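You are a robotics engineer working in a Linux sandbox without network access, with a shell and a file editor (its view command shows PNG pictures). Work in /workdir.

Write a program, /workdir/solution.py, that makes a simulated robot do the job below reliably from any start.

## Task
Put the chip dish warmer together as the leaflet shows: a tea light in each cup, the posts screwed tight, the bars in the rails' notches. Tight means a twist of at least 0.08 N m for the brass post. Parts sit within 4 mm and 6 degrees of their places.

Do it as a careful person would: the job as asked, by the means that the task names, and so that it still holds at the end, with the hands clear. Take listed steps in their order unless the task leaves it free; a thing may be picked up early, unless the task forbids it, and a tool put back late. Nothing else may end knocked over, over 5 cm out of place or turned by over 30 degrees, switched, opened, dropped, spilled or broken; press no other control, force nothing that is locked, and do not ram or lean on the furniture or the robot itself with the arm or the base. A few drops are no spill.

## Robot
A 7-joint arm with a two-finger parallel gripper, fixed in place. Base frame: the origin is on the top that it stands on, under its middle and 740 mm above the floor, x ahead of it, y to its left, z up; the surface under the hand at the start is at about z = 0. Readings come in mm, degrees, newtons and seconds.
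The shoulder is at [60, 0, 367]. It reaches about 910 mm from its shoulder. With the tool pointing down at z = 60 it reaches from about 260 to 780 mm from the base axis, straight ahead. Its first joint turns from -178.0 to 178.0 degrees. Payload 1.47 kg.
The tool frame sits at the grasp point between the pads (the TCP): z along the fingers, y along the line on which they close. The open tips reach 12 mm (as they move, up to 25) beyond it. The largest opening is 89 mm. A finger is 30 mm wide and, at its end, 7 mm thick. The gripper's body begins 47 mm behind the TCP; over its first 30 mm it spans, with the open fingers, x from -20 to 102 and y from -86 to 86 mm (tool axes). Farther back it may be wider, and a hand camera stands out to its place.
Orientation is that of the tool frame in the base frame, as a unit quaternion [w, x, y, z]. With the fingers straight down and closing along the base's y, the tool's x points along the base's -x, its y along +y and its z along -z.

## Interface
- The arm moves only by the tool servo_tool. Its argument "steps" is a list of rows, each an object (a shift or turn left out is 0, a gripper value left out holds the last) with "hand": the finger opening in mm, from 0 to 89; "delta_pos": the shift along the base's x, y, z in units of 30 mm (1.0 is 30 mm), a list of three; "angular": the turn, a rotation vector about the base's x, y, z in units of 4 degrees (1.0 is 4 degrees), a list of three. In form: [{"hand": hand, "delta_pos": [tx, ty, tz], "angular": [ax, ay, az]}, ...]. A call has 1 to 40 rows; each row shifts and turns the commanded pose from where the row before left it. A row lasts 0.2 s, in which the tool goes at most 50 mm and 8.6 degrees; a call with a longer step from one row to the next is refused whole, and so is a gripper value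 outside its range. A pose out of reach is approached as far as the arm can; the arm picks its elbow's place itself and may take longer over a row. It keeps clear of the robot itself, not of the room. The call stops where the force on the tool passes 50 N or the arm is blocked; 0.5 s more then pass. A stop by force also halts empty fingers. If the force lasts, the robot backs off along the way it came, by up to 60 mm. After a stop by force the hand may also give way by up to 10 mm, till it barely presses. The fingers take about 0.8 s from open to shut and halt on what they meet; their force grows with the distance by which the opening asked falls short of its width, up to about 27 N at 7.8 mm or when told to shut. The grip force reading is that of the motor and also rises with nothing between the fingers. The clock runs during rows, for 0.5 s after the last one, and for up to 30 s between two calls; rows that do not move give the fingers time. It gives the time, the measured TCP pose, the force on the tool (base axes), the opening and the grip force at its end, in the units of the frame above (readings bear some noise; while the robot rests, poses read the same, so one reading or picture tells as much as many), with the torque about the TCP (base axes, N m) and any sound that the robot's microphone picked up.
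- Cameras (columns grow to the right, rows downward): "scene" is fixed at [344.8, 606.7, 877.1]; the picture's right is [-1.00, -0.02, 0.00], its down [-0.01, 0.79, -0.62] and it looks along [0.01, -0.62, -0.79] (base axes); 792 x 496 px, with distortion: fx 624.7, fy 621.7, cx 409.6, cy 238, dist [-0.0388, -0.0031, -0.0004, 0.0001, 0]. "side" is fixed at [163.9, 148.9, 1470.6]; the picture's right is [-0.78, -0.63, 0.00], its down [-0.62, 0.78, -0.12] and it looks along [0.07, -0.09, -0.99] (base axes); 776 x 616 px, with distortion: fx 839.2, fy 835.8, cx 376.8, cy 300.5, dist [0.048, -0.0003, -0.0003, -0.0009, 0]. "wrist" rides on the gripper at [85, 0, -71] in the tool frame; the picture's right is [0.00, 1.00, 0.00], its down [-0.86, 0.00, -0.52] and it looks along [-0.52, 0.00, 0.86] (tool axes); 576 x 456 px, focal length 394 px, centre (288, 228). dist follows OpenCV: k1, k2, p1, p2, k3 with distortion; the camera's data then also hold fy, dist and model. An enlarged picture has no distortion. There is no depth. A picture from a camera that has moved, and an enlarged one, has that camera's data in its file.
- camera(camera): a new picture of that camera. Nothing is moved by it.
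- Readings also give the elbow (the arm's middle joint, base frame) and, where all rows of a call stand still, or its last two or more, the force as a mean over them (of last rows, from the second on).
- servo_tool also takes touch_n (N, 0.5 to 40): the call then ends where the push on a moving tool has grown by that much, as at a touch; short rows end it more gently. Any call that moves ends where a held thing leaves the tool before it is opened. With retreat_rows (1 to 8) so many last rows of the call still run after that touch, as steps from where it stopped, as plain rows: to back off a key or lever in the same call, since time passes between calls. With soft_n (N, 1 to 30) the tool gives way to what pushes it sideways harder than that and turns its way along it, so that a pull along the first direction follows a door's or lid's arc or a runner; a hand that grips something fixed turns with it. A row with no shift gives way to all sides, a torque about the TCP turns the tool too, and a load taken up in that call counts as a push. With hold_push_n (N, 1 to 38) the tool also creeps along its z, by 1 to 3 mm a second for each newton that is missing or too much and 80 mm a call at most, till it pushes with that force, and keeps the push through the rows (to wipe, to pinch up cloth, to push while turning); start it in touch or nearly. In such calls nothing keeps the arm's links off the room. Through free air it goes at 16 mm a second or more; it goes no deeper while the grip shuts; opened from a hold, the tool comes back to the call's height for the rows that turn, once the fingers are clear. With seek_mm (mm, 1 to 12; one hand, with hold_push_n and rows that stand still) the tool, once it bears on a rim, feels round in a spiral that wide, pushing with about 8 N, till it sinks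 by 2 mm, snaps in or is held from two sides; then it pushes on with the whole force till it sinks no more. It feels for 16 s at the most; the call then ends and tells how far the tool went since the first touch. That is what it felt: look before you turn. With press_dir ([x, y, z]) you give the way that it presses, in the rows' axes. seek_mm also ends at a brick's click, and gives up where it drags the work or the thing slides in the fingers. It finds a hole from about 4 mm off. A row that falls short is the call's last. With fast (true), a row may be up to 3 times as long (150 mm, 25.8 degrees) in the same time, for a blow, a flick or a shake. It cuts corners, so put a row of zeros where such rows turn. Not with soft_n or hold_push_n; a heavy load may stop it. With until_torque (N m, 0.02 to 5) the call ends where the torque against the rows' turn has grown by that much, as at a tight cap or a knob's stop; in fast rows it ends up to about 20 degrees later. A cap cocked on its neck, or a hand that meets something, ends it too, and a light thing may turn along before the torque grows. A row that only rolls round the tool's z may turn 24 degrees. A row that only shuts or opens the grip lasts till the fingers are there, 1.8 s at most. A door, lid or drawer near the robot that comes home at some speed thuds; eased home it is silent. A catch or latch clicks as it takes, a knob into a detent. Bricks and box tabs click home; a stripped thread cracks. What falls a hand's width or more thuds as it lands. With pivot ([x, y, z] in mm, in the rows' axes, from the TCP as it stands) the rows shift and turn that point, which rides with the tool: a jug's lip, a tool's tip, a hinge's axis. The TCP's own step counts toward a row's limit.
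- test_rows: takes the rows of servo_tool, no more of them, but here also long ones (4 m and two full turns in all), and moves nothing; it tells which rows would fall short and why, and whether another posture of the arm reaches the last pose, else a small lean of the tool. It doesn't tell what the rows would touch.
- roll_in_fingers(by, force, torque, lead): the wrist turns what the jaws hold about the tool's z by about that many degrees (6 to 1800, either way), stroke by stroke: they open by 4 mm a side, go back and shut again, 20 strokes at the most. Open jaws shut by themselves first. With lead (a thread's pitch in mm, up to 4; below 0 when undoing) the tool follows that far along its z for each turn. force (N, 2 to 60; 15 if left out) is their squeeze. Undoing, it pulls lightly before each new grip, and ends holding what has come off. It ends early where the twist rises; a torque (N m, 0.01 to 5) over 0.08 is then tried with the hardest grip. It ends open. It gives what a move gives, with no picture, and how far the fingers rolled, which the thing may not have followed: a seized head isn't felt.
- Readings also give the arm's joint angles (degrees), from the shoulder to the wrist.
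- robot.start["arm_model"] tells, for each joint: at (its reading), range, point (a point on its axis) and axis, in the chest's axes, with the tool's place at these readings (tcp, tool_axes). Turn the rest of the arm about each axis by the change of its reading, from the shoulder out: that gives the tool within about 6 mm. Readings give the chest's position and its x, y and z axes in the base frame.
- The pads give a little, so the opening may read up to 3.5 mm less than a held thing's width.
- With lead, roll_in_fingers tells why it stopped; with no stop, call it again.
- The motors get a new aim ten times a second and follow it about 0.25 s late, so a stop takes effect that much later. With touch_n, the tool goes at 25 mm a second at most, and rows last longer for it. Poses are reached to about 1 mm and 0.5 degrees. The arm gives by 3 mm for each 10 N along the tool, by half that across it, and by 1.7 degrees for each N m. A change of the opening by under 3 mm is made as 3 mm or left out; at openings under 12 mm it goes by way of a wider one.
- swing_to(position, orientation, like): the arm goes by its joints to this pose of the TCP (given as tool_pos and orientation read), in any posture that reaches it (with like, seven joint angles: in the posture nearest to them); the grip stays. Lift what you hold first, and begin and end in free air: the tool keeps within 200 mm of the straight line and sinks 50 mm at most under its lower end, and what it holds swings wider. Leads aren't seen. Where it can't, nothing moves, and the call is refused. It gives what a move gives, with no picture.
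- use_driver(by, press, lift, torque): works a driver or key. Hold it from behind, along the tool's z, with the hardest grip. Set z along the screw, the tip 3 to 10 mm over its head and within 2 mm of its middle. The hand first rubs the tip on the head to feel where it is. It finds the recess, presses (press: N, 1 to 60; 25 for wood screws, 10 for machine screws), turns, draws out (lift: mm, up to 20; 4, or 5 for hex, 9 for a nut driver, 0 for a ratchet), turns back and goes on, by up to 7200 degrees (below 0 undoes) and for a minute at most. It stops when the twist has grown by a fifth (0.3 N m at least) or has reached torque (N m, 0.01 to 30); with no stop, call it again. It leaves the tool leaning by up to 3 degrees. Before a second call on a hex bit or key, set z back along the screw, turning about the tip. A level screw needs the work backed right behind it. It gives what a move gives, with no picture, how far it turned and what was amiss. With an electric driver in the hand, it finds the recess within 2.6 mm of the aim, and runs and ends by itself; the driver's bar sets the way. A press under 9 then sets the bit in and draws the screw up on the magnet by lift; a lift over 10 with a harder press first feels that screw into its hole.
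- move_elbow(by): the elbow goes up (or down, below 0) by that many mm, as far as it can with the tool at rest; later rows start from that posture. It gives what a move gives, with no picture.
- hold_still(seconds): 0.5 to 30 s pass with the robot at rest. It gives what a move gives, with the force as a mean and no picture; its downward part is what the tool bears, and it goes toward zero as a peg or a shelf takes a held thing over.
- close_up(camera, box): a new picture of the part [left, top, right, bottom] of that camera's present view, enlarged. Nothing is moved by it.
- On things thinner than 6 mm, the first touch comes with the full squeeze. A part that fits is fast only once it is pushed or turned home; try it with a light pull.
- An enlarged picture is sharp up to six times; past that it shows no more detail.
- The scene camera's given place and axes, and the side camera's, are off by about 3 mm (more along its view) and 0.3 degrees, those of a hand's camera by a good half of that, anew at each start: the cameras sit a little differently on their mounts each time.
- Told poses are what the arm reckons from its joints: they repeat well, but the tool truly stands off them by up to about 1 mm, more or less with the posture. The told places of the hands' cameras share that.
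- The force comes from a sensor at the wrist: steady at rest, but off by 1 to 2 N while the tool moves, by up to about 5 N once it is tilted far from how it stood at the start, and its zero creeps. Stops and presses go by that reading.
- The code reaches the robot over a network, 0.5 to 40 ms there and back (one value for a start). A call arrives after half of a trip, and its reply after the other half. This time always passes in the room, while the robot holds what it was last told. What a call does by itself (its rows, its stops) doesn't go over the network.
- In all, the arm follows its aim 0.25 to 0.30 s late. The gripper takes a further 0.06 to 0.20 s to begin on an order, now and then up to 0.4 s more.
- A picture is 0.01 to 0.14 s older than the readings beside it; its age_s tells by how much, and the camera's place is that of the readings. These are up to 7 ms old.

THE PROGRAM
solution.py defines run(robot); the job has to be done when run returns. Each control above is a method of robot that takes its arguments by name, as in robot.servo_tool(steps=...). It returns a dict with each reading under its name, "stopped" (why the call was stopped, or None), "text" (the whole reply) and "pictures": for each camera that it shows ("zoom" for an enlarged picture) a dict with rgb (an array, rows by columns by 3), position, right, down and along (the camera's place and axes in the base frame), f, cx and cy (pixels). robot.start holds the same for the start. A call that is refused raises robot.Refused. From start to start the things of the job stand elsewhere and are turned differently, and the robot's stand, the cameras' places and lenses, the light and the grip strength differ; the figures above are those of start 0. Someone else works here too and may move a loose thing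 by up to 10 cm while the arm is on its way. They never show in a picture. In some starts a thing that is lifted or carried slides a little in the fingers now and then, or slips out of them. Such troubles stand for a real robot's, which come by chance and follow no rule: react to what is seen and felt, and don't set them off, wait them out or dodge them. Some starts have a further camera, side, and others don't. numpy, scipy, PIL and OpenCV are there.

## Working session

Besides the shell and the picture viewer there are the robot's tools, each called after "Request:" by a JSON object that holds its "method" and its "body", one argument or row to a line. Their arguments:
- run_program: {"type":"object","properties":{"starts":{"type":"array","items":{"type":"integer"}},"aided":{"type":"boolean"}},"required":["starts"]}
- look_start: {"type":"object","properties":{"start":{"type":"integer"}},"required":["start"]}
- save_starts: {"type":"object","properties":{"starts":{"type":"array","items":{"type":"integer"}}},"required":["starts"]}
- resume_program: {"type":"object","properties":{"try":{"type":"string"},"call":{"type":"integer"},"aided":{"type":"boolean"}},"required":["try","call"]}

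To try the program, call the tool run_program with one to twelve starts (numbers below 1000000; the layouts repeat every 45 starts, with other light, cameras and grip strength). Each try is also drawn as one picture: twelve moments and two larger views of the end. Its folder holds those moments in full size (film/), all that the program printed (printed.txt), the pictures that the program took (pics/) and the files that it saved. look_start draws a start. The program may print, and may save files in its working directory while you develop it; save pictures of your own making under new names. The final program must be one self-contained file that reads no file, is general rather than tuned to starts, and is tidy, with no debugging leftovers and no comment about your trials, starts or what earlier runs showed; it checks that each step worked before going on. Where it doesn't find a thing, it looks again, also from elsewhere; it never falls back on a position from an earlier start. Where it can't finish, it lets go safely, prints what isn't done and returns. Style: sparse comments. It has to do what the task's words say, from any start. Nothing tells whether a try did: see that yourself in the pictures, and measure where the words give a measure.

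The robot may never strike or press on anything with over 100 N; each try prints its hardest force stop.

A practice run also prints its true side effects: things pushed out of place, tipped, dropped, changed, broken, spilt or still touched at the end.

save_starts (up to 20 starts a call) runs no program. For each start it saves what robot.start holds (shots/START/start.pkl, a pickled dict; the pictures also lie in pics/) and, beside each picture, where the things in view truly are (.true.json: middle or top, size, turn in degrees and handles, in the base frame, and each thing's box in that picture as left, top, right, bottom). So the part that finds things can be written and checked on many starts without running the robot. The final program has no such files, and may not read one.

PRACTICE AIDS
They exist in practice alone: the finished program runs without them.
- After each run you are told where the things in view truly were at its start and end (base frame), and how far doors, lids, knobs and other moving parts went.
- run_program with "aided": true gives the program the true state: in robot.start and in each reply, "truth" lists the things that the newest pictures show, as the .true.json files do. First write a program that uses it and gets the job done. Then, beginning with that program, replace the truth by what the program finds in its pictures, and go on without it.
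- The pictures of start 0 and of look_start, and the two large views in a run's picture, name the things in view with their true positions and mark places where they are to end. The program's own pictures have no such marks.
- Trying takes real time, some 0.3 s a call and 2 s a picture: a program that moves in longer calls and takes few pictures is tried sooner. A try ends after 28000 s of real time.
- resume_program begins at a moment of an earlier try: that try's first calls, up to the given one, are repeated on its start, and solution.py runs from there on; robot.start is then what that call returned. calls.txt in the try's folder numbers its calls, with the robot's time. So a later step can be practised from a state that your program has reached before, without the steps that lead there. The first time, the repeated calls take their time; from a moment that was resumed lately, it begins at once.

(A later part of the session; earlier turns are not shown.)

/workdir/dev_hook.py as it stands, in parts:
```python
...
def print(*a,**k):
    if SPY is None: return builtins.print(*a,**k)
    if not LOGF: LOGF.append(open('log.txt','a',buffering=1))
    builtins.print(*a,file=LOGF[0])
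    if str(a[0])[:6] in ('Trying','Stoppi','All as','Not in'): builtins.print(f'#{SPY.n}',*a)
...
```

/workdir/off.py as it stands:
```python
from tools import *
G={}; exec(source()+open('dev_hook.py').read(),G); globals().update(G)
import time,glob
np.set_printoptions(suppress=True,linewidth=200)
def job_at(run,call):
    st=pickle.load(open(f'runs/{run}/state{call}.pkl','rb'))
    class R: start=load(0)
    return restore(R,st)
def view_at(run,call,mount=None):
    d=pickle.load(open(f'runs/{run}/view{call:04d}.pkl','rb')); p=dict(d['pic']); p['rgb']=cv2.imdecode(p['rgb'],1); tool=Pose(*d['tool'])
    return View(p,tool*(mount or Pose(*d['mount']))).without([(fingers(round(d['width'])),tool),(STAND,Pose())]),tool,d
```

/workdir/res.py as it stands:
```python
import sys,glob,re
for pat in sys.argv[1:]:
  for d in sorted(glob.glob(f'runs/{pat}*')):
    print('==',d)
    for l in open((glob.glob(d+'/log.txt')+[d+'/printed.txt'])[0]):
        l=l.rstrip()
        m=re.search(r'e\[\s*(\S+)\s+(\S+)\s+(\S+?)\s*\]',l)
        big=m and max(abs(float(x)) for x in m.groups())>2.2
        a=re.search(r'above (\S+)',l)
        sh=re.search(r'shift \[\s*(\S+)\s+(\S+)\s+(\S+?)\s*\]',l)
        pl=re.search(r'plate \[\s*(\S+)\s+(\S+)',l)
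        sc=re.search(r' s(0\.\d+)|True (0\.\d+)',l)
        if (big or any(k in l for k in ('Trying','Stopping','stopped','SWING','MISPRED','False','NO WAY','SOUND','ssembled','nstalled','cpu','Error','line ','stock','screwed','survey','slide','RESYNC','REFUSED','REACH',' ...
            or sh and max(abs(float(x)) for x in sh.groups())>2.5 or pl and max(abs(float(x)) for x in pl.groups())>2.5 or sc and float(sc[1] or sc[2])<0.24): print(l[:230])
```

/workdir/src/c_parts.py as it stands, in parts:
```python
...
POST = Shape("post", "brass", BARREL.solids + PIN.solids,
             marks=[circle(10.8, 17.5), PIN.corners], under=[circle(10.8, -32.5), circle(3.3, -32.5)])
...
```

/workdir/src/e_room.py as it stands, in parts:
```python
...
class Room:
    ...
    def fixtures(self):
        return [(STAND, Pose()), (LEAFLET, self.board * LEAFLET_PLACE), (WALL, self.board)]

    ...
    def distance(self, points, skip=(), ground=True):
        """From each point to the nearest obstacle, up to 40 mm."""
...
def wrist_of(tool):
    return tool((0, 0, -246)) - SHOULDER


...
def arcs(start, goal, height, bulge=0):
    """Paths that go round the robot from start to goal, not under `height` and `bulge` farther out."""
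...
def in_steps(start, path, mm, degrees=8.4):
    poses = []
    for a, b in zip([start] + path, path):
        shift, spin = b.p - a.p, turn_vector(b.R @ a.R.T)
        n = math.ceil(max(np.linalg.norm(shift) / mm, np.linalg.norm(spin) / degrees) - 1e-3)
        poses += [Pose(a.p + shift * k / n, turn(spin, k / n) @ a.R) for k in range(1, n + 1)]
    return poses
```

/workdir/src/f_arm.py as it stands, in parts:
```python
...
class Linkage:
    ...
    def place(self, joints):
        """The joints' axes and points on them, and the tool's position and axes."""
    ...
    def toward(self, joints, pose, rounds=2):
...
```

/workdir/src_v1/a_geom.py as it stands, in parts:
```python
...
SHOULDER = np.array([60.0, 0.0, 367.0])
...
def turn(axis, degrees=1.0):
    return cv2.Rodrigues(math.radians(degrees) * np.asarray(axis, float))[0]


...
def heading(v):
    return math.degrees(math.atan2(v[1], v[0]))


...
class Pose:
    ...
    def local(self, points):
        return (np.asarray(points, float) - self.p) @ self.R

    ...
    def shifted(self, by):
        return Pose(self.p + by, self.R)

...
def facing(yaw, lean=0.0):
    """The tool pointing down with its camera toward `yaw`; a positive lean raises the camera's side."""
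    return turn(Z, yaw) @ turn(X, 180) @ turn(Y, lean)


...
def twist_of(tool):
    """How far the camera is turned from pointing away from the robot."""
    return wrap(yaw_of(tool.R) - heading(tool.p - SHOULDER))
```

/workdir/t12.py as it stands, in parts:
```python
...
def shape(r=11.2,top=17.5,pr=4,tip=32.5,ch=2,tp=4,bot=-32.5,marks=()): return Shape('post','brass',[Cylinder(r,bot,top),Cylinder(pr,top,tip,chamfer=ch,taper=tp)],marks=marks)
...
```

Request:
{"method": "run_program", "body": {
  "starts": [72,75,50,57,61,69],
  "aided": true
}}

```text
start 72: the program ran to its end; ended at 769 s after 367 calls; force stops 0; side effects: none; picture: runs/045_start72/film.png
truly, at the start (base frame, mm): candle cup middle [609.0, 134.0, 16.0], turned -60.0 degrees; tea light middle [514.0, 185.0, 20.0], turned 29.0 degrees; candle cup middle [564.0, -8.0, 17.0], turned 157.0 degrees; tea light middle [501.0, 43.0, 20.0], turned 137.0 degrees; candle cup middle [347.0, -213.0, 17.0], turned 136.0 degrees; tea light middle [395.0, 22.0, 20.0], turned -41.0 degrees; notched rail middle [169.0, -358.0, 18.0], turned -137.0 degrees; notched rail middle [122.0, -334.0, 18.0], turned -135.0 degrees; grid bar middle [99.0, -191.0, 18.0], turned -135.0 degrees; grid bar middle [59.0, -231.0, 18.0], turned -135.0 degrees; grid bar middle [-78.0, -332.0, 15.0], turned -122.0 degrees; grid bar middle [-20.0, -310.0, 18.0], turned -135.0 degrees; brass post middle [485.0, 237.0, 21.0], turned 137.0 degrees; brass post middle [324.0, 266.0, 11.0], turned 100.0 degrees; brass post middle [307.0, 166.0, 15.0], turned 78.0 degrees; brass post middle [355.0, 99.0, 21.0], turned -173.0 degrees
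truly, at the end (base frame, mm): candle cup middle [325.0, -57.0, 31.0], turned -41.0 degrees; tea light middle [297.0, -112.0, 38.0], turned 9.0 degrees; candle cup middle [272.0, -165.0, 31.0], turned 124.0 degrees; tea light middle [271.0, -166.0, 38.0], turned 96.0 degrees; candle cup middle [298.0, -111.0, 31.0], turned 156.0 degrees; tea light middle [325.0, -57.0, 38.0], turned -95.0 degrees; notched rail middle [247.0, -88.0, 82.0], turned -116.0 degrees; notched rail middle [348.0, -135.0, 82.0], turned -115.0 degrees; grid bar middle [266.0, -179.0, 90.0], turned -116.0 degrees; grid bar middle [309.0, -89.0, 90.0], turned -116.0 degrees; grid bar middle [327.0, -43.0, 90.0], turned -115.0 degrees; grid bar middle [287.0, -134.0, 90.0], turned -116.0 degrees; brass post middle [395.0, -38.0, 57.0], turned 27.0 degrees; brass post middle [294.0, 11.0, 57.0], turned 30.0 degrees; brass post middle [301.0, -232.0, 57.0], turned -41.0 degrees; brass post middle [200.0, -184.0, 57.0], turned 179.0 degrees
#367 All assembled.

start 75: the program ran to its end; ended at 752 s after 371 calls; force stops 0; side effects: none; picture: runs/045_start75/film.png
truly, at the start (base frame, mm): candle cup middle [562.0, 113.0, 17.0], turned -143.0 degrees; tea light middle [604.0, 14.0, 20.0], turned 87.0 degrees; candle cup middle [527.0, 25.0, 17.0], turned -135.0 degrees; tea light middle [646.0, 80.0, 20.0], turned 47.0 degrees; candle cup middle [436.0, -92.0, 17.0], turned -125.0 degrees; tea light middle [498.0, 180.0, 20.0], turned -144.0 degrees; notched rail middle [168.0, -380.0, 18.0], turned -135.0 degrees; notched rail middle [56.0, -395.0, 18.0], turned 42.0 degrees; grid bar middle [99.0, -191.0, 18.0], turned -135.0 degrees; grid bar middle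 [59.0, -231.0, 18.0], turned -135.0 degrees; grid bar middle [20.0, -270.0, 18.0], turned -135.0 degrees; grid bar middle [-20.0, -310.0, 18.0], turned -135.0 degrees; brass post middle [468.0, 301.0, 11.0], turned 72.0 degrees; brass post middle [376.0, 143.0, 21.0], turned -99.0 degrees; brass post middle [385.0, 192.0, 21.0], turned -18.0 degrees; brass post middle [292.0, 141.0, 11.0], turned 136.0 degrees
truly, at the end (base frame, mm): candle cup middle [325.0, -59.0, 31.0], turned -137.0 degrees; tea light middle [274.0, -167.0, 38.0], turned 43.0 degrees; candle cup middle [300.0, -112.0, 31.0], turned -124.0 degrees; tea light middle [325.0, -58.0, 38.0], turned 9.0 degrees; candle cup middle [274.0, -167.0, 31.0], turned -143.0 degrees; tea light middle [299.0, -112.0, 38.0], turned 167.0 degrees; notched rail middle [249.0, -88.0, 82.0], turned -116.0 degrees; notched rail middle [350.0, -137.0, 82.0], turned 64.0 degrees; grid bar middle [333.0, -46.0, 90.0], turned -116.0 degrees; grid bar middle [267.0, -180.0, 90.0], turned -116.0 degrees; grid bar middle [288.0, -135.0, 90.0], turned -115.0 degrees; grid bar middle [311.0, -91.0, 90.0], turned -115.0 degrees; brass post middle [397.0, -40.0, 57.0], turned 74.0 degrees; brass post middle [296.0, 9.0, 57.0], turned 158.0 degrees; brass post middle [303.0, -234.0, 57.0], turned 60.0 degrees; brass post middle [202.0, -186.0, 57.0], turned -20.0 degrees
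#39 Trying again: the cup is not where it was.
#159 Trying again: the post is not where it was.
#371 All assembled.

start 50: the program ran to its end; ended at 706 s after 335 calls; force stops 0; side effects: none; picture: runs/045_start50/film.png
truly, at the start (base frame, mm): candle cup middle [614.0, 24.0, 17.0], turned 83.0 degrees; tea light middle [564.0, 112.0, 20.0], turned -35.0 degrees; candle cup middle [502.0, 40.0, 17.0], turned 139.0 degrees; tea light middle [517.0, 210.0, 20.0], turned -139.0 degrees; candle cup middle [489.0, -47.0, 17.0], turned 74.0 degrees; tea light middle [403.0, 40.0, 20.0], turned -154.0 degrees; notched rail middle [137.0, -399.0, 18.0], turned 51.0 degrees; notched rail middle [122.0, -334.0, 18.0], turned -135.0 degrees; grid bar middle [99.0, -191.0, 18.0], turned -135.0 degrees; grid bar middle [59.0, -231.0, 18.0], turned -135.0 degrees; grid bar middle [20.0, -270.0, 18.0], turned -135.0 degrees; grid bar middle [-65.0, -363.0, 9.0], turned -137.0 degrees; brass post middle [457.0, 173.0, 21.0], turned 172.0 degrees; brass post middle [334.0, 180.0, 18.0], turned 95.0 degrees; brass post middle [287.0, 159.0, 11.0], turned -94.0 degrees; brass post middle [339.0, 85.0, 43.0], turned -135.0 degrees
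truly, at the end (base frame, mm): candle cup middle [272.0, -165.0, 31.0], turned 37.0 degrees; tea light middle [271.0, -165.0, 38.0], turned -82.0 degrees; candle cup middle [297.0, -111.0, 31.0], turned 52.0 degrees; tea light middle [324.0, -57.0, 38.0], turned -150.0 degrees; candle cup middle [324.0, -57.0, 31.0], turned 101.0 degrees; tea light middle [297.0, -111.0, 38.0], turned 167.0 degrees; notched rail middle [347.0, -136.0, 82.0], turned 64.0 degrees; notched rail middle [247.0, -87.0, 82.0], turned -116.0 degrees; grid bar middle [265.0, -179.0, 90.0], turned -116.0 degrees; grid bar middle [306.0, -87.0, 90.0], turned -116.0 degrees; grid bar middle [286.0, -134.0, 90.0], turned -116.0 degrees; grid bar middle [329.0, -43.0, 90.0], turned -116.0 degrees; brass post middle [294.0, 11.0, 57.0], turned 37.0 degrees; brass post middle [301.0, -232.0, 57.0], turned 78.0 degrees; brass post middle [200.0, -184.0, 57.0], turned 180.0 degrees; brass post middle [395.0, -38.0, 57.0], turned -157.0 degrees
#334 All assembled.

start 57: the program ran to its end; ended at 781 s after 387 calls; force stops 0; side effects: none; picture: runs/045_start57/film.png
truly, at the start (base frame, mm): candle cup middle [593.0, 128.0, 17.0], turned 147.0 degrees; tea light middle [648.0, 44.0, 17.0], turned -51.0 degrees; candle cup middle [494.0, 162.0, 17.0], turned 160.0 degrees; tea light middle [499.0, 43.0, 20.0], turned -67.0 degrees; candle cup middle [453.0, -27.0, 17.0], turned -78.0 degrees; tea light middle [550.0, -4.0, 20.0], turned -169.0 degrees; notched rail middle [168.0, -380.0, 18.0], turned -135.0 degrees; notched rail middle [122.0, -334.0, 18.0], turned -135.0 degrees; grid bar middle [99.0, -191.0, 18.0], turned -135.0 degrees; grid bar middle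 [59.0, -231.0, 18.0], turned -135.0 degrees; grid bar middle [-73.0, -353.0, 9.0], turned 40.0 degrees; grid bar middle [-20.0, -310.0, 18.0], turned -135.0 degrees; brass post middle [358.0, 247.0, 11.0], turned -22.0 degrees; brass post middle [384.0, 130.0, 21.0], turned -154.0 degrees; brass post middle [338.0, 210.0, 11.0], turned -151.0 degrees; brass post middle [285.0, 159.0, 11.0], turned 146.0 degrees
truly, at the end (base frame, mm): candle cup middle [323.0, -55.0, 31.0], turned 147.0 degrees; tea light middle [323.0, -55.0, 38.0], turned -123.0 degrees; candle cup middle [271.0, -163.0, 31.0], turned 107.0 degrees; tea light middle [295.0, -110.0, 38.0], turned -67.0 degrees; candle cup middle [296.0, -109.0, 31.0], turned -151.0 degrees; tea light middle [270.0, -163.0, 38.0], turned 159.0 degrees; notched rail middle [246.0, -84.0, 82.0], turned -116.0 degrees; notched rail middle [348.0, -134.0, 82.0], turned -116.0 degrees; grid bar middle [264.0, -176.0, 90.0], turned -116.0 degrees; grid bar middle [308.0, -86.0, 90.0], turned -117.0 degrees; grid bar middle [331.0, -41.0, 90.0], turned -116.0 degrees; grid bar middle [286.0, -131.0, 90.0], turned -116.0 degrees; brass post middle [299.0, -231.0, 57.0], turned -58.0 degrees; brass post middle [394.0, -37.0, 57.0], turned -25.0 degrees; brass post middle [294.0, 12.0, 57.0], turned 136.0 degrees; brass post middle [199.0, -182.0, 57.0], turned 120.0 degrees
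#257 Trying again: stopped in row 8: the held thing left the tool; the commanded pose is now the measured one.
#319 Trying again: stopped in row 1: the held thing left the tool; the commanded pose is now the measured one.
#387 All assembled.

start 61: the program ran to its end; ended at 722 s after 356 calls; force stops 0; side effects: none; picture: runs/045_start61/film.png
truly, at the start (base frame, mm): candle cup middle [618.0, 54.0, 16.0], turned 61.0 degrees; tea light middle [511.0, 99.0, 20.0], turned 90.0 degrees; candle cup middle [467.0, 28.0, 17.0], turned 118.0 degrees; tea light middle [575.0, -26.0, 18.0], turned -22.0 degrees; candle cup middle [398.0, -61.0, 17.0], turned -133.0 degrees; tea light middle [380.0, 10.0, 20.0], turned -74.0 degrees; notched rail middle [161.0, -390.0, 18.0], turned -136.0 degrees; notched rail middle [87.0, -370.0, 18.0], turned -135.0 degrees; grid bar middle [64.0, -226.0, 18.0], turned -135.0 degrees; grid bar middle [24.0, -266.0, 18.0], turned -135.0 degrees; grid bar middle [-15.0, -305.0, 18.0], turned -135.0 degrees; grid bar middle [-55.0, -345.0, 18.0], turned -135.0 degrees; brass post middle [489.0, 217.0, 12.0], turned -18.0 degrees; brass post middle [361.0, 76.0, 21.0], turned 100.0 degrees; brass post middle [235.0, 155.0, 11.0], turned -18.0 degrees; brass post middle [304.0, 50.0, 43.0], turned -135.0 degrees
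truly, at the end (base frame, mm): candle cup middle [291.0, -122.0, 31.0], turned 73.0 degrees; tea light middle [245.0, -166.0, 38.0], turned 70.0 degrees; candle cup middle [246.0, -165.0, 31.0], turned 27.0 degrees; tea light middle [291.0, -121.0, 38.0], turned 16.0 degrees; candle cup middle [204.0, -208.0, 31.0], turned -173.0 degrees; tea light middle [204.0, -207.0, 38.0], turned -128.0 degrees; notched rail middle [208.0, -125.0, 82.0], turned 44.0 degrees; notched rail middle [286.0, -206.0, 82.0], turned -136.0 degrees; grid bar middle [301.0, -113.0, 90.0], turned -136.0 degrees; grid bar middle [229.0, -183.0, 90.0], turned -136.0 degrees; grid bar middle [264.0, -148.0, 90.0], turned -136.0 degrees; grid bar middle [193.0, -218.0, 90.0], turned -136.0 degrees; brass post middle [285.0, -50.0, 57.0], turned -22.0 degrees; brass post middle [209.0, -281.0, 57.0], turned 64.0 degrees; brass post middle [131.0, -200.0, 57.0], turned 177.0 degrees; brass post middle [363.0, -130.0, 57.0], turned -170.0 degrees
#355 All assembled.

start 69: the program ran to its end; ended at 806 s after 402 calls; force stops 0; side effects: none; picture: runs/045_start69/film.png
truly, at the start (base frame, mm): candle cup middle [592.0, -9.0, 16.0], turned -51.0 degrees; tea light middle [559.0, 163.0, 20.0], turned -22.0 degrees; candle cup middle [527.0, 25.0, 17.0], turned -135.0 degrees; tea light middle [468.0, 103.0, 20.0], turned 26.0 degrees; candle cup middle [463.0, 2.0, 17.0], turned -43.0 degrees; tea light middle [391.0, 16.0, 20.0], turned 41.0 degrees; notched rail middle [168.0, -380.0, 18.0], turned -135.0 degrees; notched rail middle [122.0, -334.0, 18.0], turned -135.0 degrees; grid bar middle [99.0, -191.0, 18.0], turned -135.0 degrees; grid bar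 middle [59.0, -231.0, 18.0], turned -135.0 degrees; grid bar middle [20.0, -270.0, 18.0], turned -135.0 degrees; grid bar middle [-43.0, -336.0, 18.0], turned -131.0 degrees; brass post middle [413.0, 233.0, 21.0], turned 167.0 degrees; brass post middle [424.0, 170.0, 43.0], turned -135.0 degrees; brass post middle [368.0, 271.0, 11.0], turned -98.0 degrees; brass post middle [273.0, 199.0, 11.0], turned -49.0 degrees
truly, at the end (base frame, mm): candle cup middle [325.0, -56.0, 31.0], turned 28.0 degrees; tea light middle [270.0, -164.0, 38.0], turned -71.0 degrees; candle cup middle [271.0, -164.0, 31.0], turned -180.0 degrees; tea light middle [298.0, -111.0, 38.0], turned 3.0 degrees; candle cup middle [297.0, -111.0, 31.0], turned -35.0 degrees; tea light middle [325.0, -55.0, 38.0], turned 8.0 degrees; notched rail middle [247.0, -85.0, 82.0], turned -117.0 degrees; notched rail middle [348.0, -136.0, 82.0], turned -116.0 degrees; grid bar middle [264.0, -178.0, 90.0], turned -117.0 degrees; grid bar middle [309.0, -88.0, 90.0], turned -116.0 degrees; grid bar middle [287.0, -133.0, 90.0], turned -116.0 degrees; grid bar middle [332.0, -43.0, 90.0], turned 64.0 degrees; brass post middle [199.0, -182.0, 57.0], turned -22.0 degrees; brass post middle [396.0, -38.0, 57.0], turned -169.0 degrees; brass post middle [295.0, 12.0, 57.0], turned -75.0 degrees; brass post middle [299.0, -232.0, 57.0], turned 149.0 degrees
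#143 Trying again: stopped in row 8: the arm was blocked (forearm on something outside); the commanded pose is now the measured one.
#241 Trying again: stopped in row 1: the held thing left the tool; the commanded pose is now the measured one.
#355 Trying again: stopped in row 5: the held thing left the tool; the commanded pose is now the measured one.
#401 All assembled.
```

```bash
cd /workdir; python3 res.py 045 | grep -v "SWING True\|screwed True\|dragged\|stock" | cut -c1-200; sed -n 1,400p runs/045_start69/log.txt | grep -n "#1[34][0-9] " | cut -c1-220
```

```text
== runs/045_start50
  #12 REFUSED swing_to it found no way there; nothing moved
  #12 SWING False [-17. -70. -52. 154. -63.  74.  48.] -> [-17. -70. -52. 154. -63.  74.  48.] off 57.0 0s w89
-- #15 t=22 survey
  #26 plate [ 11.7 -39.7  -0.1] 19.25 s0.44 f0.98
-- #26 t=75 slide_plate
  #97 RESYNC [-2.3 -0.2 -0.9] [-0.1  0.2 -0. ] [ 66. -39. -96. 162. -74.  40.  19.]
  #305 above 6.5 F [ 0.  -0.3 -1.6] J [ 60. -38. -90. 158. -54.  50.  45.]
  #306 servo_tool stopped: stopped in row 3: it sank and bears again, or is held from two sides; the commanded pose is now the measured o [2.0, -0.8, -2.2]
  #308 seated bar True 0.22 f0.98 [0.4 0.1 0.3] [-0.3  0.4  0. ] e[ 2.4 -1.5 -0.4] tilt 0/0
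  #327 load bar shift [0. 0. 0.] [0. 0. 0.] e[-0.5  0.1  0.1] tilt 20/21 w 16.1 s0.18 f1.00
  #333 plate [-1.1  1.5 -0.3] -0.05 s0.22 f0.96
All assembled.
{'camera': [66.0, 0.0, 89.0], 'servo_tool': [257.0, 677.0, 1173.0], 'swing_to': [11.0, 29.0, 31.0]} cpu 63
== runs/045_start57
  #13 plate [-8.   0.  -0.1] 0.12 s0.40 f0.98
-- #13 t=18 survey
  #26 plate [ 11.5 -38.   -0.2] 18.6 s0.44 f0.98
-- #26 t=70 slide_plate
  #105 MISPREDICT [122.  37. -79. 161. 107.  28. -75.] -> [ 109.  -44.  -55.  139.  126.  -62. -120.] foreseen [ 154.   60. -138.  159.   49.   60.  -37.]
  #257 SOUND ['heard: thud']
  #257 servo_tool stopped: stopped in row 8: the held thing left the tool; the commanded pose is now the measured one [0.5, -0.6, 0.4]
Trying again: stopped in row 8: the held thing left the tool; the commanded pose is now the measured one.
  #319 servo_tool stopped: stopped in row 1: the held thing left the tool; the commanded pose is now the measured one [0.3, -0.2, -0.6]
Trying again: stopped in row 1: the held thing left the tool; the commanded pose is now the measured one.
  #327 seated bar False 0.12 f0.76 [ 0.4 -0.3 -0. ] [-0.1  0.6 -1.3] e[186.6  60.1  71.6] tilt 0/0
  #350 above 2.7 F [-0.3 -1.1 -2. ] J [ 82.  67. -89. 157.  74.  74. -45.]
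  #379 load bar shift [0. 0. 0.] [0. 0. 0.] e[-0.  -0.8 -0.4] tilt 20/21 w 16.1 s0.21 f1.00
All assembled.
{'camera': [80.0, 0.0, 102.0], 'servo_tool': [296.0, 739.0, 1144.0], 'swing_to': [11.0, 42.0, 44.0]} cpu 69
== runs/045_start61
  #10 REFUSED swing_to it found no way there; nothing moved
  #10 SWING False [-43. -40. -43. 151. -40.  46.  30.] -> [-43. -40. -43. 151. -40.  46.  30.] off 36.0 0s w89
  #13 plate [ 6.   0.7 -0.1] -0.02 s0.32 f0.98
-- #13 t=19 survey
  #17 plate [-0.   2.8 -0. ] 0.23 s0.39 f0.99
  #24 plate [-18.  -28.5  -0.2] 8.21 s0.37 f0.98
  #35 plate [  3.5 -17.6  -0.1] -7.52 s0.39 f0.99
-- #46 t=101 slide_plate
  #116 above -2.2 F [0.4 0.1 0.2] J [  62.   41.  -73.  162.   92.   44. -132.]
  #118 seated tea light True 0.72 f0.96 [2.2 0.5 1.3] [ 0.1  1.2 -0.2] e[-0.7 -2.9 -0.9] tilt 0/0
  #131 above 7.0 F [-0.1  0.1 -1.5] J [  66.  -67. -101.  149.  -86.   65.   53.]
  #132 servo_tool stopped: stopped in row 3: it sank and bears again, or is held from two sides; the commanded pose is now the measured o [0.4, 1.1, 0.5]
All assembled.
{'camera': [70.0, 0.0, 86.0], 'servo_tool': [274.0, 687.0, 1110.0], 'swing_to': [11.0, 35.0, 33.0]} cpu 60
== runs/045_start69
  #12 REFUSED swing_to it found no way there; nothing moved
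  #12 SWING False [-17. -71. -52. 154. -62.  74.  47.] -> [-17. -71. -52. 154. -62.  74.  47.] off 57.0 0s w89
-- #15 t=23 survey
  #27 RESYNC [0.9 2.1 1.1] [-0.1  0.1  0.1] [ 33. -63. -64. 166. -62.  66.  45.]
  #29 plate [ 12.6 -38.8  -0.3] 18.92 s0.45 f0.99
-- #29 t=77 slide_plate
  #143 servo_tool stopped: stopped in row 8: the arm was blocked (forearm on something outside); the commanded pose is now the measured o [0.5, 0.8, 0.6]
Trying again: stopped in row 8: the arm was blocked (forearm on something outside); the commanded pose is now the measured one.
  #241 servo_tool stopped: stopped in row 1: the held thing left the tool; the commanded pose is now the measured one [0.7, 0.9, 0.9]
Trying again: stopped in row 1: the held thing left the tool; the commanded pose is now the measured one.
  #270 RESYNC [-0.9 -0.5 -2. ] [-0.1  0.2 -0. ] [-35.  43.  56. 137. -68.  38.  90.]
  #355 SOUND ['heard: thud']
  #355 servo_tool stopped: stopped in row 5: the held thing left the tool; the commanded pose is now the measured one [0.9, 0.5, 0.2]
Trying again: stopped in row 5: the held thing left the tool; the commanded pose is now the measured one.
  #362 seated bar False 0.10 f0.71 [-0.9  1.1 -0.1] [ 0.1 -1.2  0. ] e[21.9 44.9 -0. ] tilt 0/0
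  #391 MISPREDICT [  -9.  -61. -109.  146.  -88.   56.   -8.] -> [ 154.  -52. -128.  124.  -57.  111.   98.] foreseen [ 69.  44. -43. 130. -14.  74.  57.]
All assembled.
{'camera': [85.0, 0.0, 105.0], 'servo_tool': [299.0, 759.0, 1251.0], 'swing_to': [17.0, 47.0, 51.0]} cpu 72
== runs/045_start72
  #15 plate [ -8.7 -14.5  -0.2] -0.14 s0.35 f0.99
-- #15 t=21 survey
  #37 plate [ 12.  -38.7  -0.1] 19.14 s0.41 f0.99
-- #37 t=92 slide_plate
  #57 RESYNC [-0.5 -2.4 -0.4] [ 0.2 -0.1  0. ] [  56.  -45. -102.  162.  -83.   44.    8.]
  #360 above 6.4 F [ 0.5  0.1 -2. ] J [ 50. -15. -69. 167. -39.  23.  44.]
  #363 seated bar True 0.27 f0.96 [-0.5  0.5  0.9] [ 0.8 -2.   0.9] e[ 3.5 -0.9 -0.4] tilt 0/0
  #364 RESYNC [-1.8  1.5 -1.5] [ 0.   0.1 -0.1] [ 18. -44. -54. 168. -53.  44.  36.]
All assembled.
{'camera': [71.0, 0.0, 83.0], 'servo_tool': [283.0, 728.0, 1321.0], 'swing_to': [13.0, 41.0, 45.0]} cpu 65
== runs/045_start75
  #11 plate [-6.4 -8.1 -0.1] 0.07 s0.40 f0.98
-- #11 t=16 survey
  #24 plate [ 12.  -40.9  -0.2] 19.28 s0.45 f0.98
-- #24 t=71 slide_plate
  #30 RESYNC [-0.7  2.1 -0.3] [ 0.  -0.4 -0.1] [  45.  -42. -102.  162.  -82.   41.   51.]
Trying again: the cup is not where it was.
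Trying again: the post is not where it was.
All assembled.
{'camera': [81.0, 0.0, 99.0], 'servo_tool': [283.0, 733.0, 1282.0], 'swing_to': [7.0, 19.0, 22.0]} cpu 71
64:  #131 screwed True -170:0.01 240:0.00 -238:0.01 240:0.00 -240:0.00 240:0.01 -241:0.00 240:0.01 -240:0.01 240:-0.07!J-21 6:0.11 6:0.13 6:0.35 54:0.00 [  88.  -53. -107.  148.  -81.   50.   50.] elbow 532
65:  #133 seated post True 0.48 f0.85 [-0.3 -0.2  0.7] [ 0.  -0.4  0.1] e[ 0.1  1.  -0.3] tilt 0/0
66:-- #133 t=267 insert
67:  #135 refit post e[-0.1  0.5 -0.1] tilt 90/90 s0.60 f0.95 pin 0.55
68:  #137 SWING True [105. -57. -60. 144. -62.  64.  45.] -> [-79.  52. 123. 139. -42.  80.  37.] off 0.0 5s w89
69:  #140 SWING True [ -52.   10.   47.  138. -112.  -52.   45.] -> [-79.  52. 124. 140. -42.  79.  38.] off 0.0 3s w44
70:  #142 refit post e[ 0.2  0.4 -0.1] tilt 90/90 s0.53 f0.94 s0.59 f0.96 pin 0.59
71:  #143 servo_tool stopped: stopped in row 8: the arm was blocked (forearm on something outside); the commanded pose is now the measured o [0.5, 0.8, 0.6]
73:  #146 SWING True [ -50.    8.   43.  139. -112.  -54.   43.] -> [-77.  52. 124. 140. -42.  79.  37.] off 0.0 3s w44
```

View /workdir/runs/045_start69/film.png

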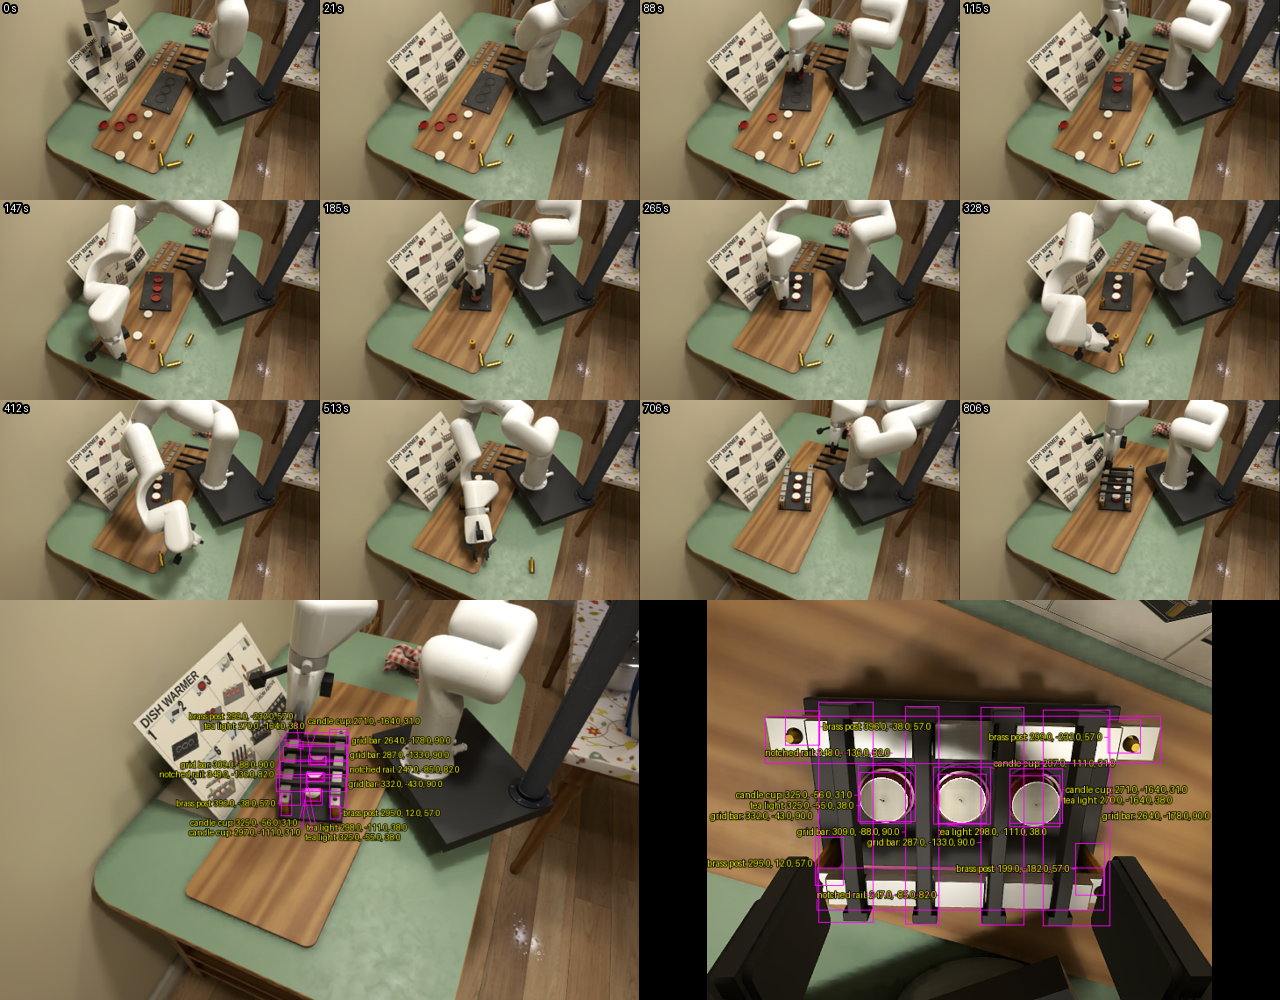

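```bash
cd /workdir && sed -n 140,147p runs/045_start69/calls.txt | cut -c1-250; ls runs/045_start69/film; sed -n 66,90p runs/045_start69/log.txt | cut -c1-220; cat > t27.py <<'E'
from off import *
job=job_at('045_start69',133); room=job.room; L=job.arm.linkage
v,tool,d=view_at('045_start69',142)
print(tool.p,tool.R.round(2),twist_of(tool),'wrist',wrist_of(tool)+SHOULDER, room.board.local(wrist_of(tool)+SHOULDER))
way=heading(tool.p-SHOULDER); hub=Pose(SHOULDER + turn(Z, way) @ (340, 0, -50), facing(way))
q=np.array([[-79,52,124,140,-42,79,38.]])
for p in in_steps(hub,arcs(hub,tool,tool.p[2]+40)[0]+[tool.shifted(45*tool.R[:,2])],20,4): q=L.toward(q,p)
print(q.round())
ax,pts,_,_=L.place(q)
print(pts[0].round()); print(room.board.local(pts[0]).round())
for name,p in dict(w=pts[0,4],h1=pts[0,5]-48*ax[0,5],h2=pts[0,5]+48*ax[0,5],mid=(pts[0,3]+pts[0,4])/2).items():
    print(name,p.round(),[round(float(sh.distance(po.local(p)))) for sh,po in room.fixtures()])
print([(t.shape.name,t.pose.p.round()) for t in room.things if t.shape is POST])
E
python3 t27.py
```

```text
140 285.3 s swing_to
141 288.6 s servo_tool
142 288.6 s camera
143 292.0 s servo_tool
144 293.1 s servo_tool
145 295.0 s servo_tool
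146 298.4 s swing_to
147 300.0 s servo_tool
00_0s.png
01_21s.png
02_88s.png
03_115s.png
04_147s.png
05_185s.png
06_265s.png
07_328s.png
08_412s.png
09_513s.png
10_706s.png
11_806s.png
-- #133 t=267 insert
  #135 refit post e[-0.1  0.5 -0.1] tilt 90/90 s0.60 f0.95 pin 0.55
  #137 SWING True [105. -57. -60. 144. -62.  64.  45.] -> [-79.  52. 123. 139. -42.  80.  37.] off 0.0 5s w89
  #140 SWING True [ -52.   10.   47.  138. -112.  -52.   45.] -> [-79.  52. 124. 140. -42.  79.  38.] off 0.0 3s w44
  #142 refit post e[ 0.2  0.4 -0.1] tilt 90/90 s0.53 f0.94 s0.59 f0.96 pin 0.59
  #143 servo_tool stopped: stopped in row 8: the arm was blocked (forearm on something outside); the commanded pose is now the measured o [0.5, 0.8, 0.6]
Trying again: stopped in row 8: the arm was blocked (forearm on something outside); the commanded pose is now the measured one.
  #146 SWING True [ -50.    8.   43.  139. -112.  -54.   43.] -> [-77.  52. 124. 140. -42.  79.  37.] off 0.0 3s w44
  #150 plate [0.9 0.7 0.1] -0.31 s0.44 f0.99
  stock [('rai', 168, -379, 18), ('rai', 123, -334, 19), ('bar', 99, -191, 19), ('bar', -42, -336, 18), ('bar', 60, -230, 18), ('bar', 20, -270, 20), ('pos', 413, 234, 21), ('pos', 367, 272, 11), ('pos', 272, 200, 11)]
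-- #150 t=303 recover
  #152 refit post e[-0.2  0.1 -0.1] tilt 90/90 s0.72 f0.94 pin 0.69
  #154 SWING True [-70.  57. 122. 146. -61.  64.  45.] -> [-57.  60. 122. 138. -48.  86.  43.] off 1.0 1s w88
  #156 refit post e[-0.4  0.1 -0.3] tilt 90/90 s0.47 f0.91 s0.71 f0.94 pin 0.68
  #158 picked post at [368. 271.  11.] lean 55 twist -49 w 22.1 Fz -2.2
  #160 load post shift [-0.1 -0.  -0.1] [ 0.  0. -0.] e[-0.4  0.3  0.6] tilt 0/0 w 22.1 s0.70 f0.84
  #162 above 0.2 F [ 0.5 -0.2  0.3] J [-30.  68.  59. 105. -48.  82.  39.]
-- #163 t=328 set down
  #165 SWING True [-34.  48.  79.  91. -27. 110.  36.] -> [ 99. -56. -58. 139. -46.  83.  41.] off 5.0 4s w37
  #167 refit post e[-0.3  0.2 -0.4] tilt 0/0 s0.54 f0.95 
  #170 picked post at [402. 150.  43.] lean 0 twist 6 w 21.3 Fz -1.8
  #172 load post shift [-0.2  0.  -0.1] [-0.   0.1  0. ] e[-0.6 -0.5 -0. ] tilt 0/1 w 21.3 s0.48 f0.93
  #172 plate [ 0.2 -0.3  0. ] -0.12 s0.52 f0.99
  #177 above -0.8 F [ 0.9  0.6 -3.2] J [  77.  -46. -100.  167.  -88.   45.   58.]
  #191 screwed True -178:0.01 240:0.02 -240:0.00 240:0.02 -240:0.00 240:0.02 -240:0.00 240:0.02 -240:0.00 240:-0.07!J-14 6:0.13 6:0.13 6:0.27 54:0.00 [  76.  -52. -100.  167.  -90.   51.   59.] elbow 542
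[405.9 197.9  64.8] [[ 0.12  0.98  0.18]
 [ 0.57 -0.22  0.8 ]
 [ 0.82  0.   -0.58]] 47.70556016963843 wrist [361.7354062    2.1935498  207.15334209] [137.23169309  -5.51131554 197.15244134]
[[-40.  68.  32. 139. -67. -26. -39.]]
[[  60.    0.  367.]
 [  60.    0.  367.]
 [ 268. -175.  476.]
 [ 299. -165.  435.]
 [ 316.   14.  133.]
 [ 316.   14.  133.]
 [ 387.  115.  125.]]
[[-77. 207. 357.]
 [-77. 207. 357.]
 [-55. -64. 466.]
 [-26. -79. 425.]
 [113.  36. 123.]
 [113.  36. 123.]
 [235.  56. 115.]]
w [316.  14. 133.] [185, 265, 436]
h1 [348. -11. 109.] [214, 217, 395]
h2 [283.  40. 158.] [161, 313, 477]
mid [307. -75. 284.] [203, 291, 379]
[('post', array([412., 234.,  21.])), ('post', array([271., 200.,  11.])), ('post', array([367., 271.,  11.])), ('post', array([396., -38.,  57.]))]
```

```bash
cd /workdir && grep -A45 "#355 SOUND" runs/045_start69/log.txt | cut -c1-200; grep -B8 -A5 "#105 MISP" runs/045_start57/log.txt | cut -c1-200
```

```text
  #355 SOUND ['heard: thud']
  #355 servo_tool stopped: stopped in row 5: the held thing left the tool; the commanded pose is now the measured one [0.9, 0.5, 0.2]
Trying again: stopped in row 5: the held thing left the tool; the commanded pose is now the measured one.
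  #358 SWING True [-16. -59. -57. 140. -46.  84. -12.] -> [-10. -66. -59. 138. -52.  91.  46.] off 4.0 2s w19
  #362 plate [ 0.  -0.4  0.1] 0.1 s0.46 f0.99
  #362 seated bar False 0.10 f0.71 [-0.9  1.1 -0.1] [ 0.1 -1.2  0. ] e[21.9 44.9 -0. ] tilt 0/0
  stock [('bar', 99, -191, 19), ('bar', 59, -230, 18), ('bar', -29, -329, 19)]
-- #362 t=743 recover
  #364 refit bar e[-0.2  0.7 -0.1] tilt 0/0 s0.56 f0.97 
  #366 picked bar at [  59. -230.   18.] lean -10 twist 45 w 9.9 Fz -1.9
  #368 load bar shift [ 0.3 -0.   0. ] [-0.  -0.1 -0. ] e[-0.4 -0.3  0.2] tilt 0/0 w 9.9 s0.33 f0.99
  #368 plate [ 0.4  0.4 -0. ] -0.02 s0.71 f0.98
  #372 above 0.8 F [ 0.8  0.3 -1.6] J [ 61. -47. -93. 156. -62.  56.  50.]
  #374 seated bar True 0.28 f0.99 [-0.   0.2  0.5] [-0.2 -0.1  0.3] e[-0.2  0.4 -0. ] tilt 0/0
-- #374 t=762 insert
  #376 refit bar e[-0.5  0.1 -0.3] tilt 0/0 s0.59 f0.97 
  #379 picked bar at [  99. -191.   18.] lean -20 twist 33 w 9.9 Fz -1.6
  #381 load bar shift [ 0.2 -0.  -0. ] [-0. -0. -0.] e[-0.8 -0.3  0.1] tilt 0/0 w 9.9 s0.34 f0.99
  #381 plate [0.1 0.2 0. ] -0.11 s0.72 f0.98
  #384 above -0.1 F [ 0.8  0.  -1. ] J [ 55. -52. -97. 146. -59.  72.  34.]
  #386 seated bar True 0.31 f0.99 [-0.3  0.1  0.4] [-0.  -0.4 -0.1] e[ 0.1  1.1 -0. ] tilt 0/0
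-- #386 t=781 insert
  #388 refit bar e[-0.4  0.3  0.1] tilt 90/90 s0.52 f0.99 
  #390 picked bar at [ -29. -329.   19.] lean -0 twist 64 w 16.1 Fz -1.8
  #391 MISPREDICT [  -9.  -61. -109.  146.  -88.   56.   -8.] -> [ 154.  -52. -128.  124.  -57.  111.   98.] foreseen [ 69.  44. -43. 130. -14.  74.  57.]
  #392 load bar shift [0. 0. 0.] [0. 0. 0.] e[-0.3  0.1 -0.3] tilt 20/160 w 16.1 s0.30 f1.00
  #392 plate [ 0.  -0.2  0.1] 0.1 s0.63 f0.99
  #396 above -0.5 F [-0.6 -0.8 -0.2] J [ 157.  -56. -132.  121.  -59.  109.  100.]
  #398 seated bar True 0.39 f0.92 [-2.6 -0.2  0.3] [0.  0.4 0.9] e[-1.   0.4  0. ] tilt 0/180
-- #398 t=801 insert
  #400 plate [-0.9 -0.6 -0.1] -0.01 s0.39 f0.98
  #400 seated bar True 0.33 f0.98 [0.4 0.5 0.4] [ 0.1  0.5 -0. ] e[-0.2 -0.3 -0.1] tilt 0/0
  #400 seated bar True 0.33 f0.98 [ 0.6 -0.7 -0. ] [-0.4 -0.2  0.2] e[-0.  -0.5 -0.1] tilt 0/0
  #400 seated bar True 0.36 f0.98 [ 0.5 -0.3 -0. ] [ 1.1 -0.  -0.3] e[ 0.6 -0.1 -0.1] tilt 0/0
  #400 seated bar True 0.42 f0.97 [-0.5 -1.   0. ] [-0.2 -0.2 -0.1] e[-0.8 -0.7 -0.1] tilt 0/180
All assembled.
{'camera': [85.0, 0.0, 105.0], 'servo_tool': [299.0, 759.0, 1251.0], 'swing_to': [17.0, 47.0, 51.0]} cpu 72
  #91 refit tea light e[-0.5 -0.3 -0.6] tilt 30/28 s0.70 f1.00 
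  #93 picked tea light at [647.  44.  16.] lean -4 twist -11 w 37.5 Fz -0.8
  #95 load tea light shift [0. 0. 0.] [ 0. -0.  0.] e[-0.4  1.  -1. ] tilt 0/2 w 37.5 s0.43 f0.65
  #95 plate [ 1.6  0.  -0.1] -0.09 s0.51 f0.98
  #100 above -2.0 F [-0.3  0.8  0.4] J [ 95.  50. -61. 162.  90.  25.  27.]
  #102 seated tea light True 0.79 f0.98 [-0.1  0.2  1.9] [ 0.6 -1.2  0.1] e[ 0.1 -0.4 -0.7] tilt 0/0
-- #102 t=186 insert
  #104 refit post e[-0.6 -0.  -0.3] tilt 90/90 s0.73 f0.95 pin 0.68
  #105 MISPREDICT [122.  37. -79. 161. 107.  28. -75.] -> [ 109.  -44.  -55.  139.  126.  -62. -120.] foreseen [ 154.   60. -138.  159.   49.   60.  -37.]
  #106 SWING True [ 109.  -44.  -55.  139.  126.  -62. -120.] -> [-65.  76. 121. 137. -57.  99.  52.] off 2.0 9s w88
  #108 refit post e[0.1 0.1 0.2] tilt 90/90 s0.45 f0.98 s0.64 f0.95 pin 0.59
  #110 picked post at [382. 127.  21.] lean 55 twist -67 w 21.2 Fz -2.4
  #112 load post shift [ 0.4 -0.   0.1] [-0. -0.  0.] e[ 0.3 -0.7  0.6] tilt 0/0 w 21.2 s0.83 f0.85
  #114 above 0.3 F [-1.7  0.2 -0.1] J [-36.  78.  67. 101. -57.  92.  41.]
```

```bash
cd /workdir && for d in runs/03[1-9]* runs/04*; do f=$d/log.txt; [ -f $f ] || f=$d/printed.txt; n=$(grep -c "Trying again.*\(held thing left\|slipped\)" $f); m=$(grep -c "not where it was" $f); echo -n "$(basename $d):$n/$m "; done; echo; for d in runs/03[1-9]* runs/04*; do f=$d/log.txt; [ -f $f ] || f=$d/printed.txt; grep -B6 "Trying again.*\(held thing left\|slipped\)" $f | grep "picked\|Trying" | cut -c1-100; done
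```

```text
031_start46:0/0 031_start53:0/1 032_start46:0/0 033_start46:0/0 034_start53:0/0 035_start46:0/0 036_start46:0/0 037_start68:0/0 037_start91:1/1 038_start113:0/1 038_start55:1/0 039_start64:1/0 039_start70:0/1 039_start78:0/1 040_start115:0/1 040_start65:0/4 040_start66:1/0 040_start72:0/1 040_start73:1/0 040_start94:0/0 041_start73:0/0 042_start110:0/1 042_start56:0/1 042_start59:0/0 042_start70:0/1 042_start72:0/0 042_start75:0/0 043_start72:0/0 044_start72:0/0 045_start50:0/0 045_start57:2/0 045_start61:0/0 045_start69:2/0 045_start72:0/0 045_start75:0/2 
  #294 picked rail at [ 133. -415.   18.] lean -30 twist -54 w 22.1 Fz -1.4
Trying again: stopped in row 5: the held thing left the tool; the commanded pose is now the measured
  #289 picked post at [343. 250.  11.] lean -35 twist 1 w 21.2 Fz -1.0
Trying again: stopped in row 16: the held thing left the tool; the commanded pose is now the measure
  #52 picked cup at [600. 102.  17.] lean -0 twist 5 w 45.2 Fz -0.2
Trying again: stopped in row 4: the held thing left the tool; the commanded pose is now the measured
  #144 picked post at [459. 135.  43.] lean 0 twist -3 w 21.1 Fz -1.9
Trying again: stopped in row 5: the held thing left the tool; the commanded pose is now the measured
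Trying again: out of reach, approached as far as the arm can.
  #137 picked post at [407. 189.  43.] lean -0 twist -59 w 21.9 Fz -1.0
Trying again: stopped in row 5: the held thing left the tool; the commanded pose is now the measured
  #256 picked post at [405. 188.  42.] lean 0 twist 1 w 21.6 Fz -1.3
Trying again: stopped in row 8: the held thing left the tool; the commanded pose is now the measured
  #318 picked bar at [ -20. -309.   18.] lean -0 twist 59 w 9.9 Fz -2.1
Trying again: stopped in row 1: the held thing left the tool; the commanded pose is now the measured
  #240 picked post at [413. 234.  21.] lean 55 twist 44 w 21.6 Fz 0.5
Trying again: stopped in row 1: the held thing left the tool; the commanded pose is now the measured
  #354 picked bar at [ -44. -336.   18.] lean 0 twist 67 w 9.9 Fz -2.1
Trying again: stopped in row 5: the held thing left the tool; the commanded pose is now the measured
```

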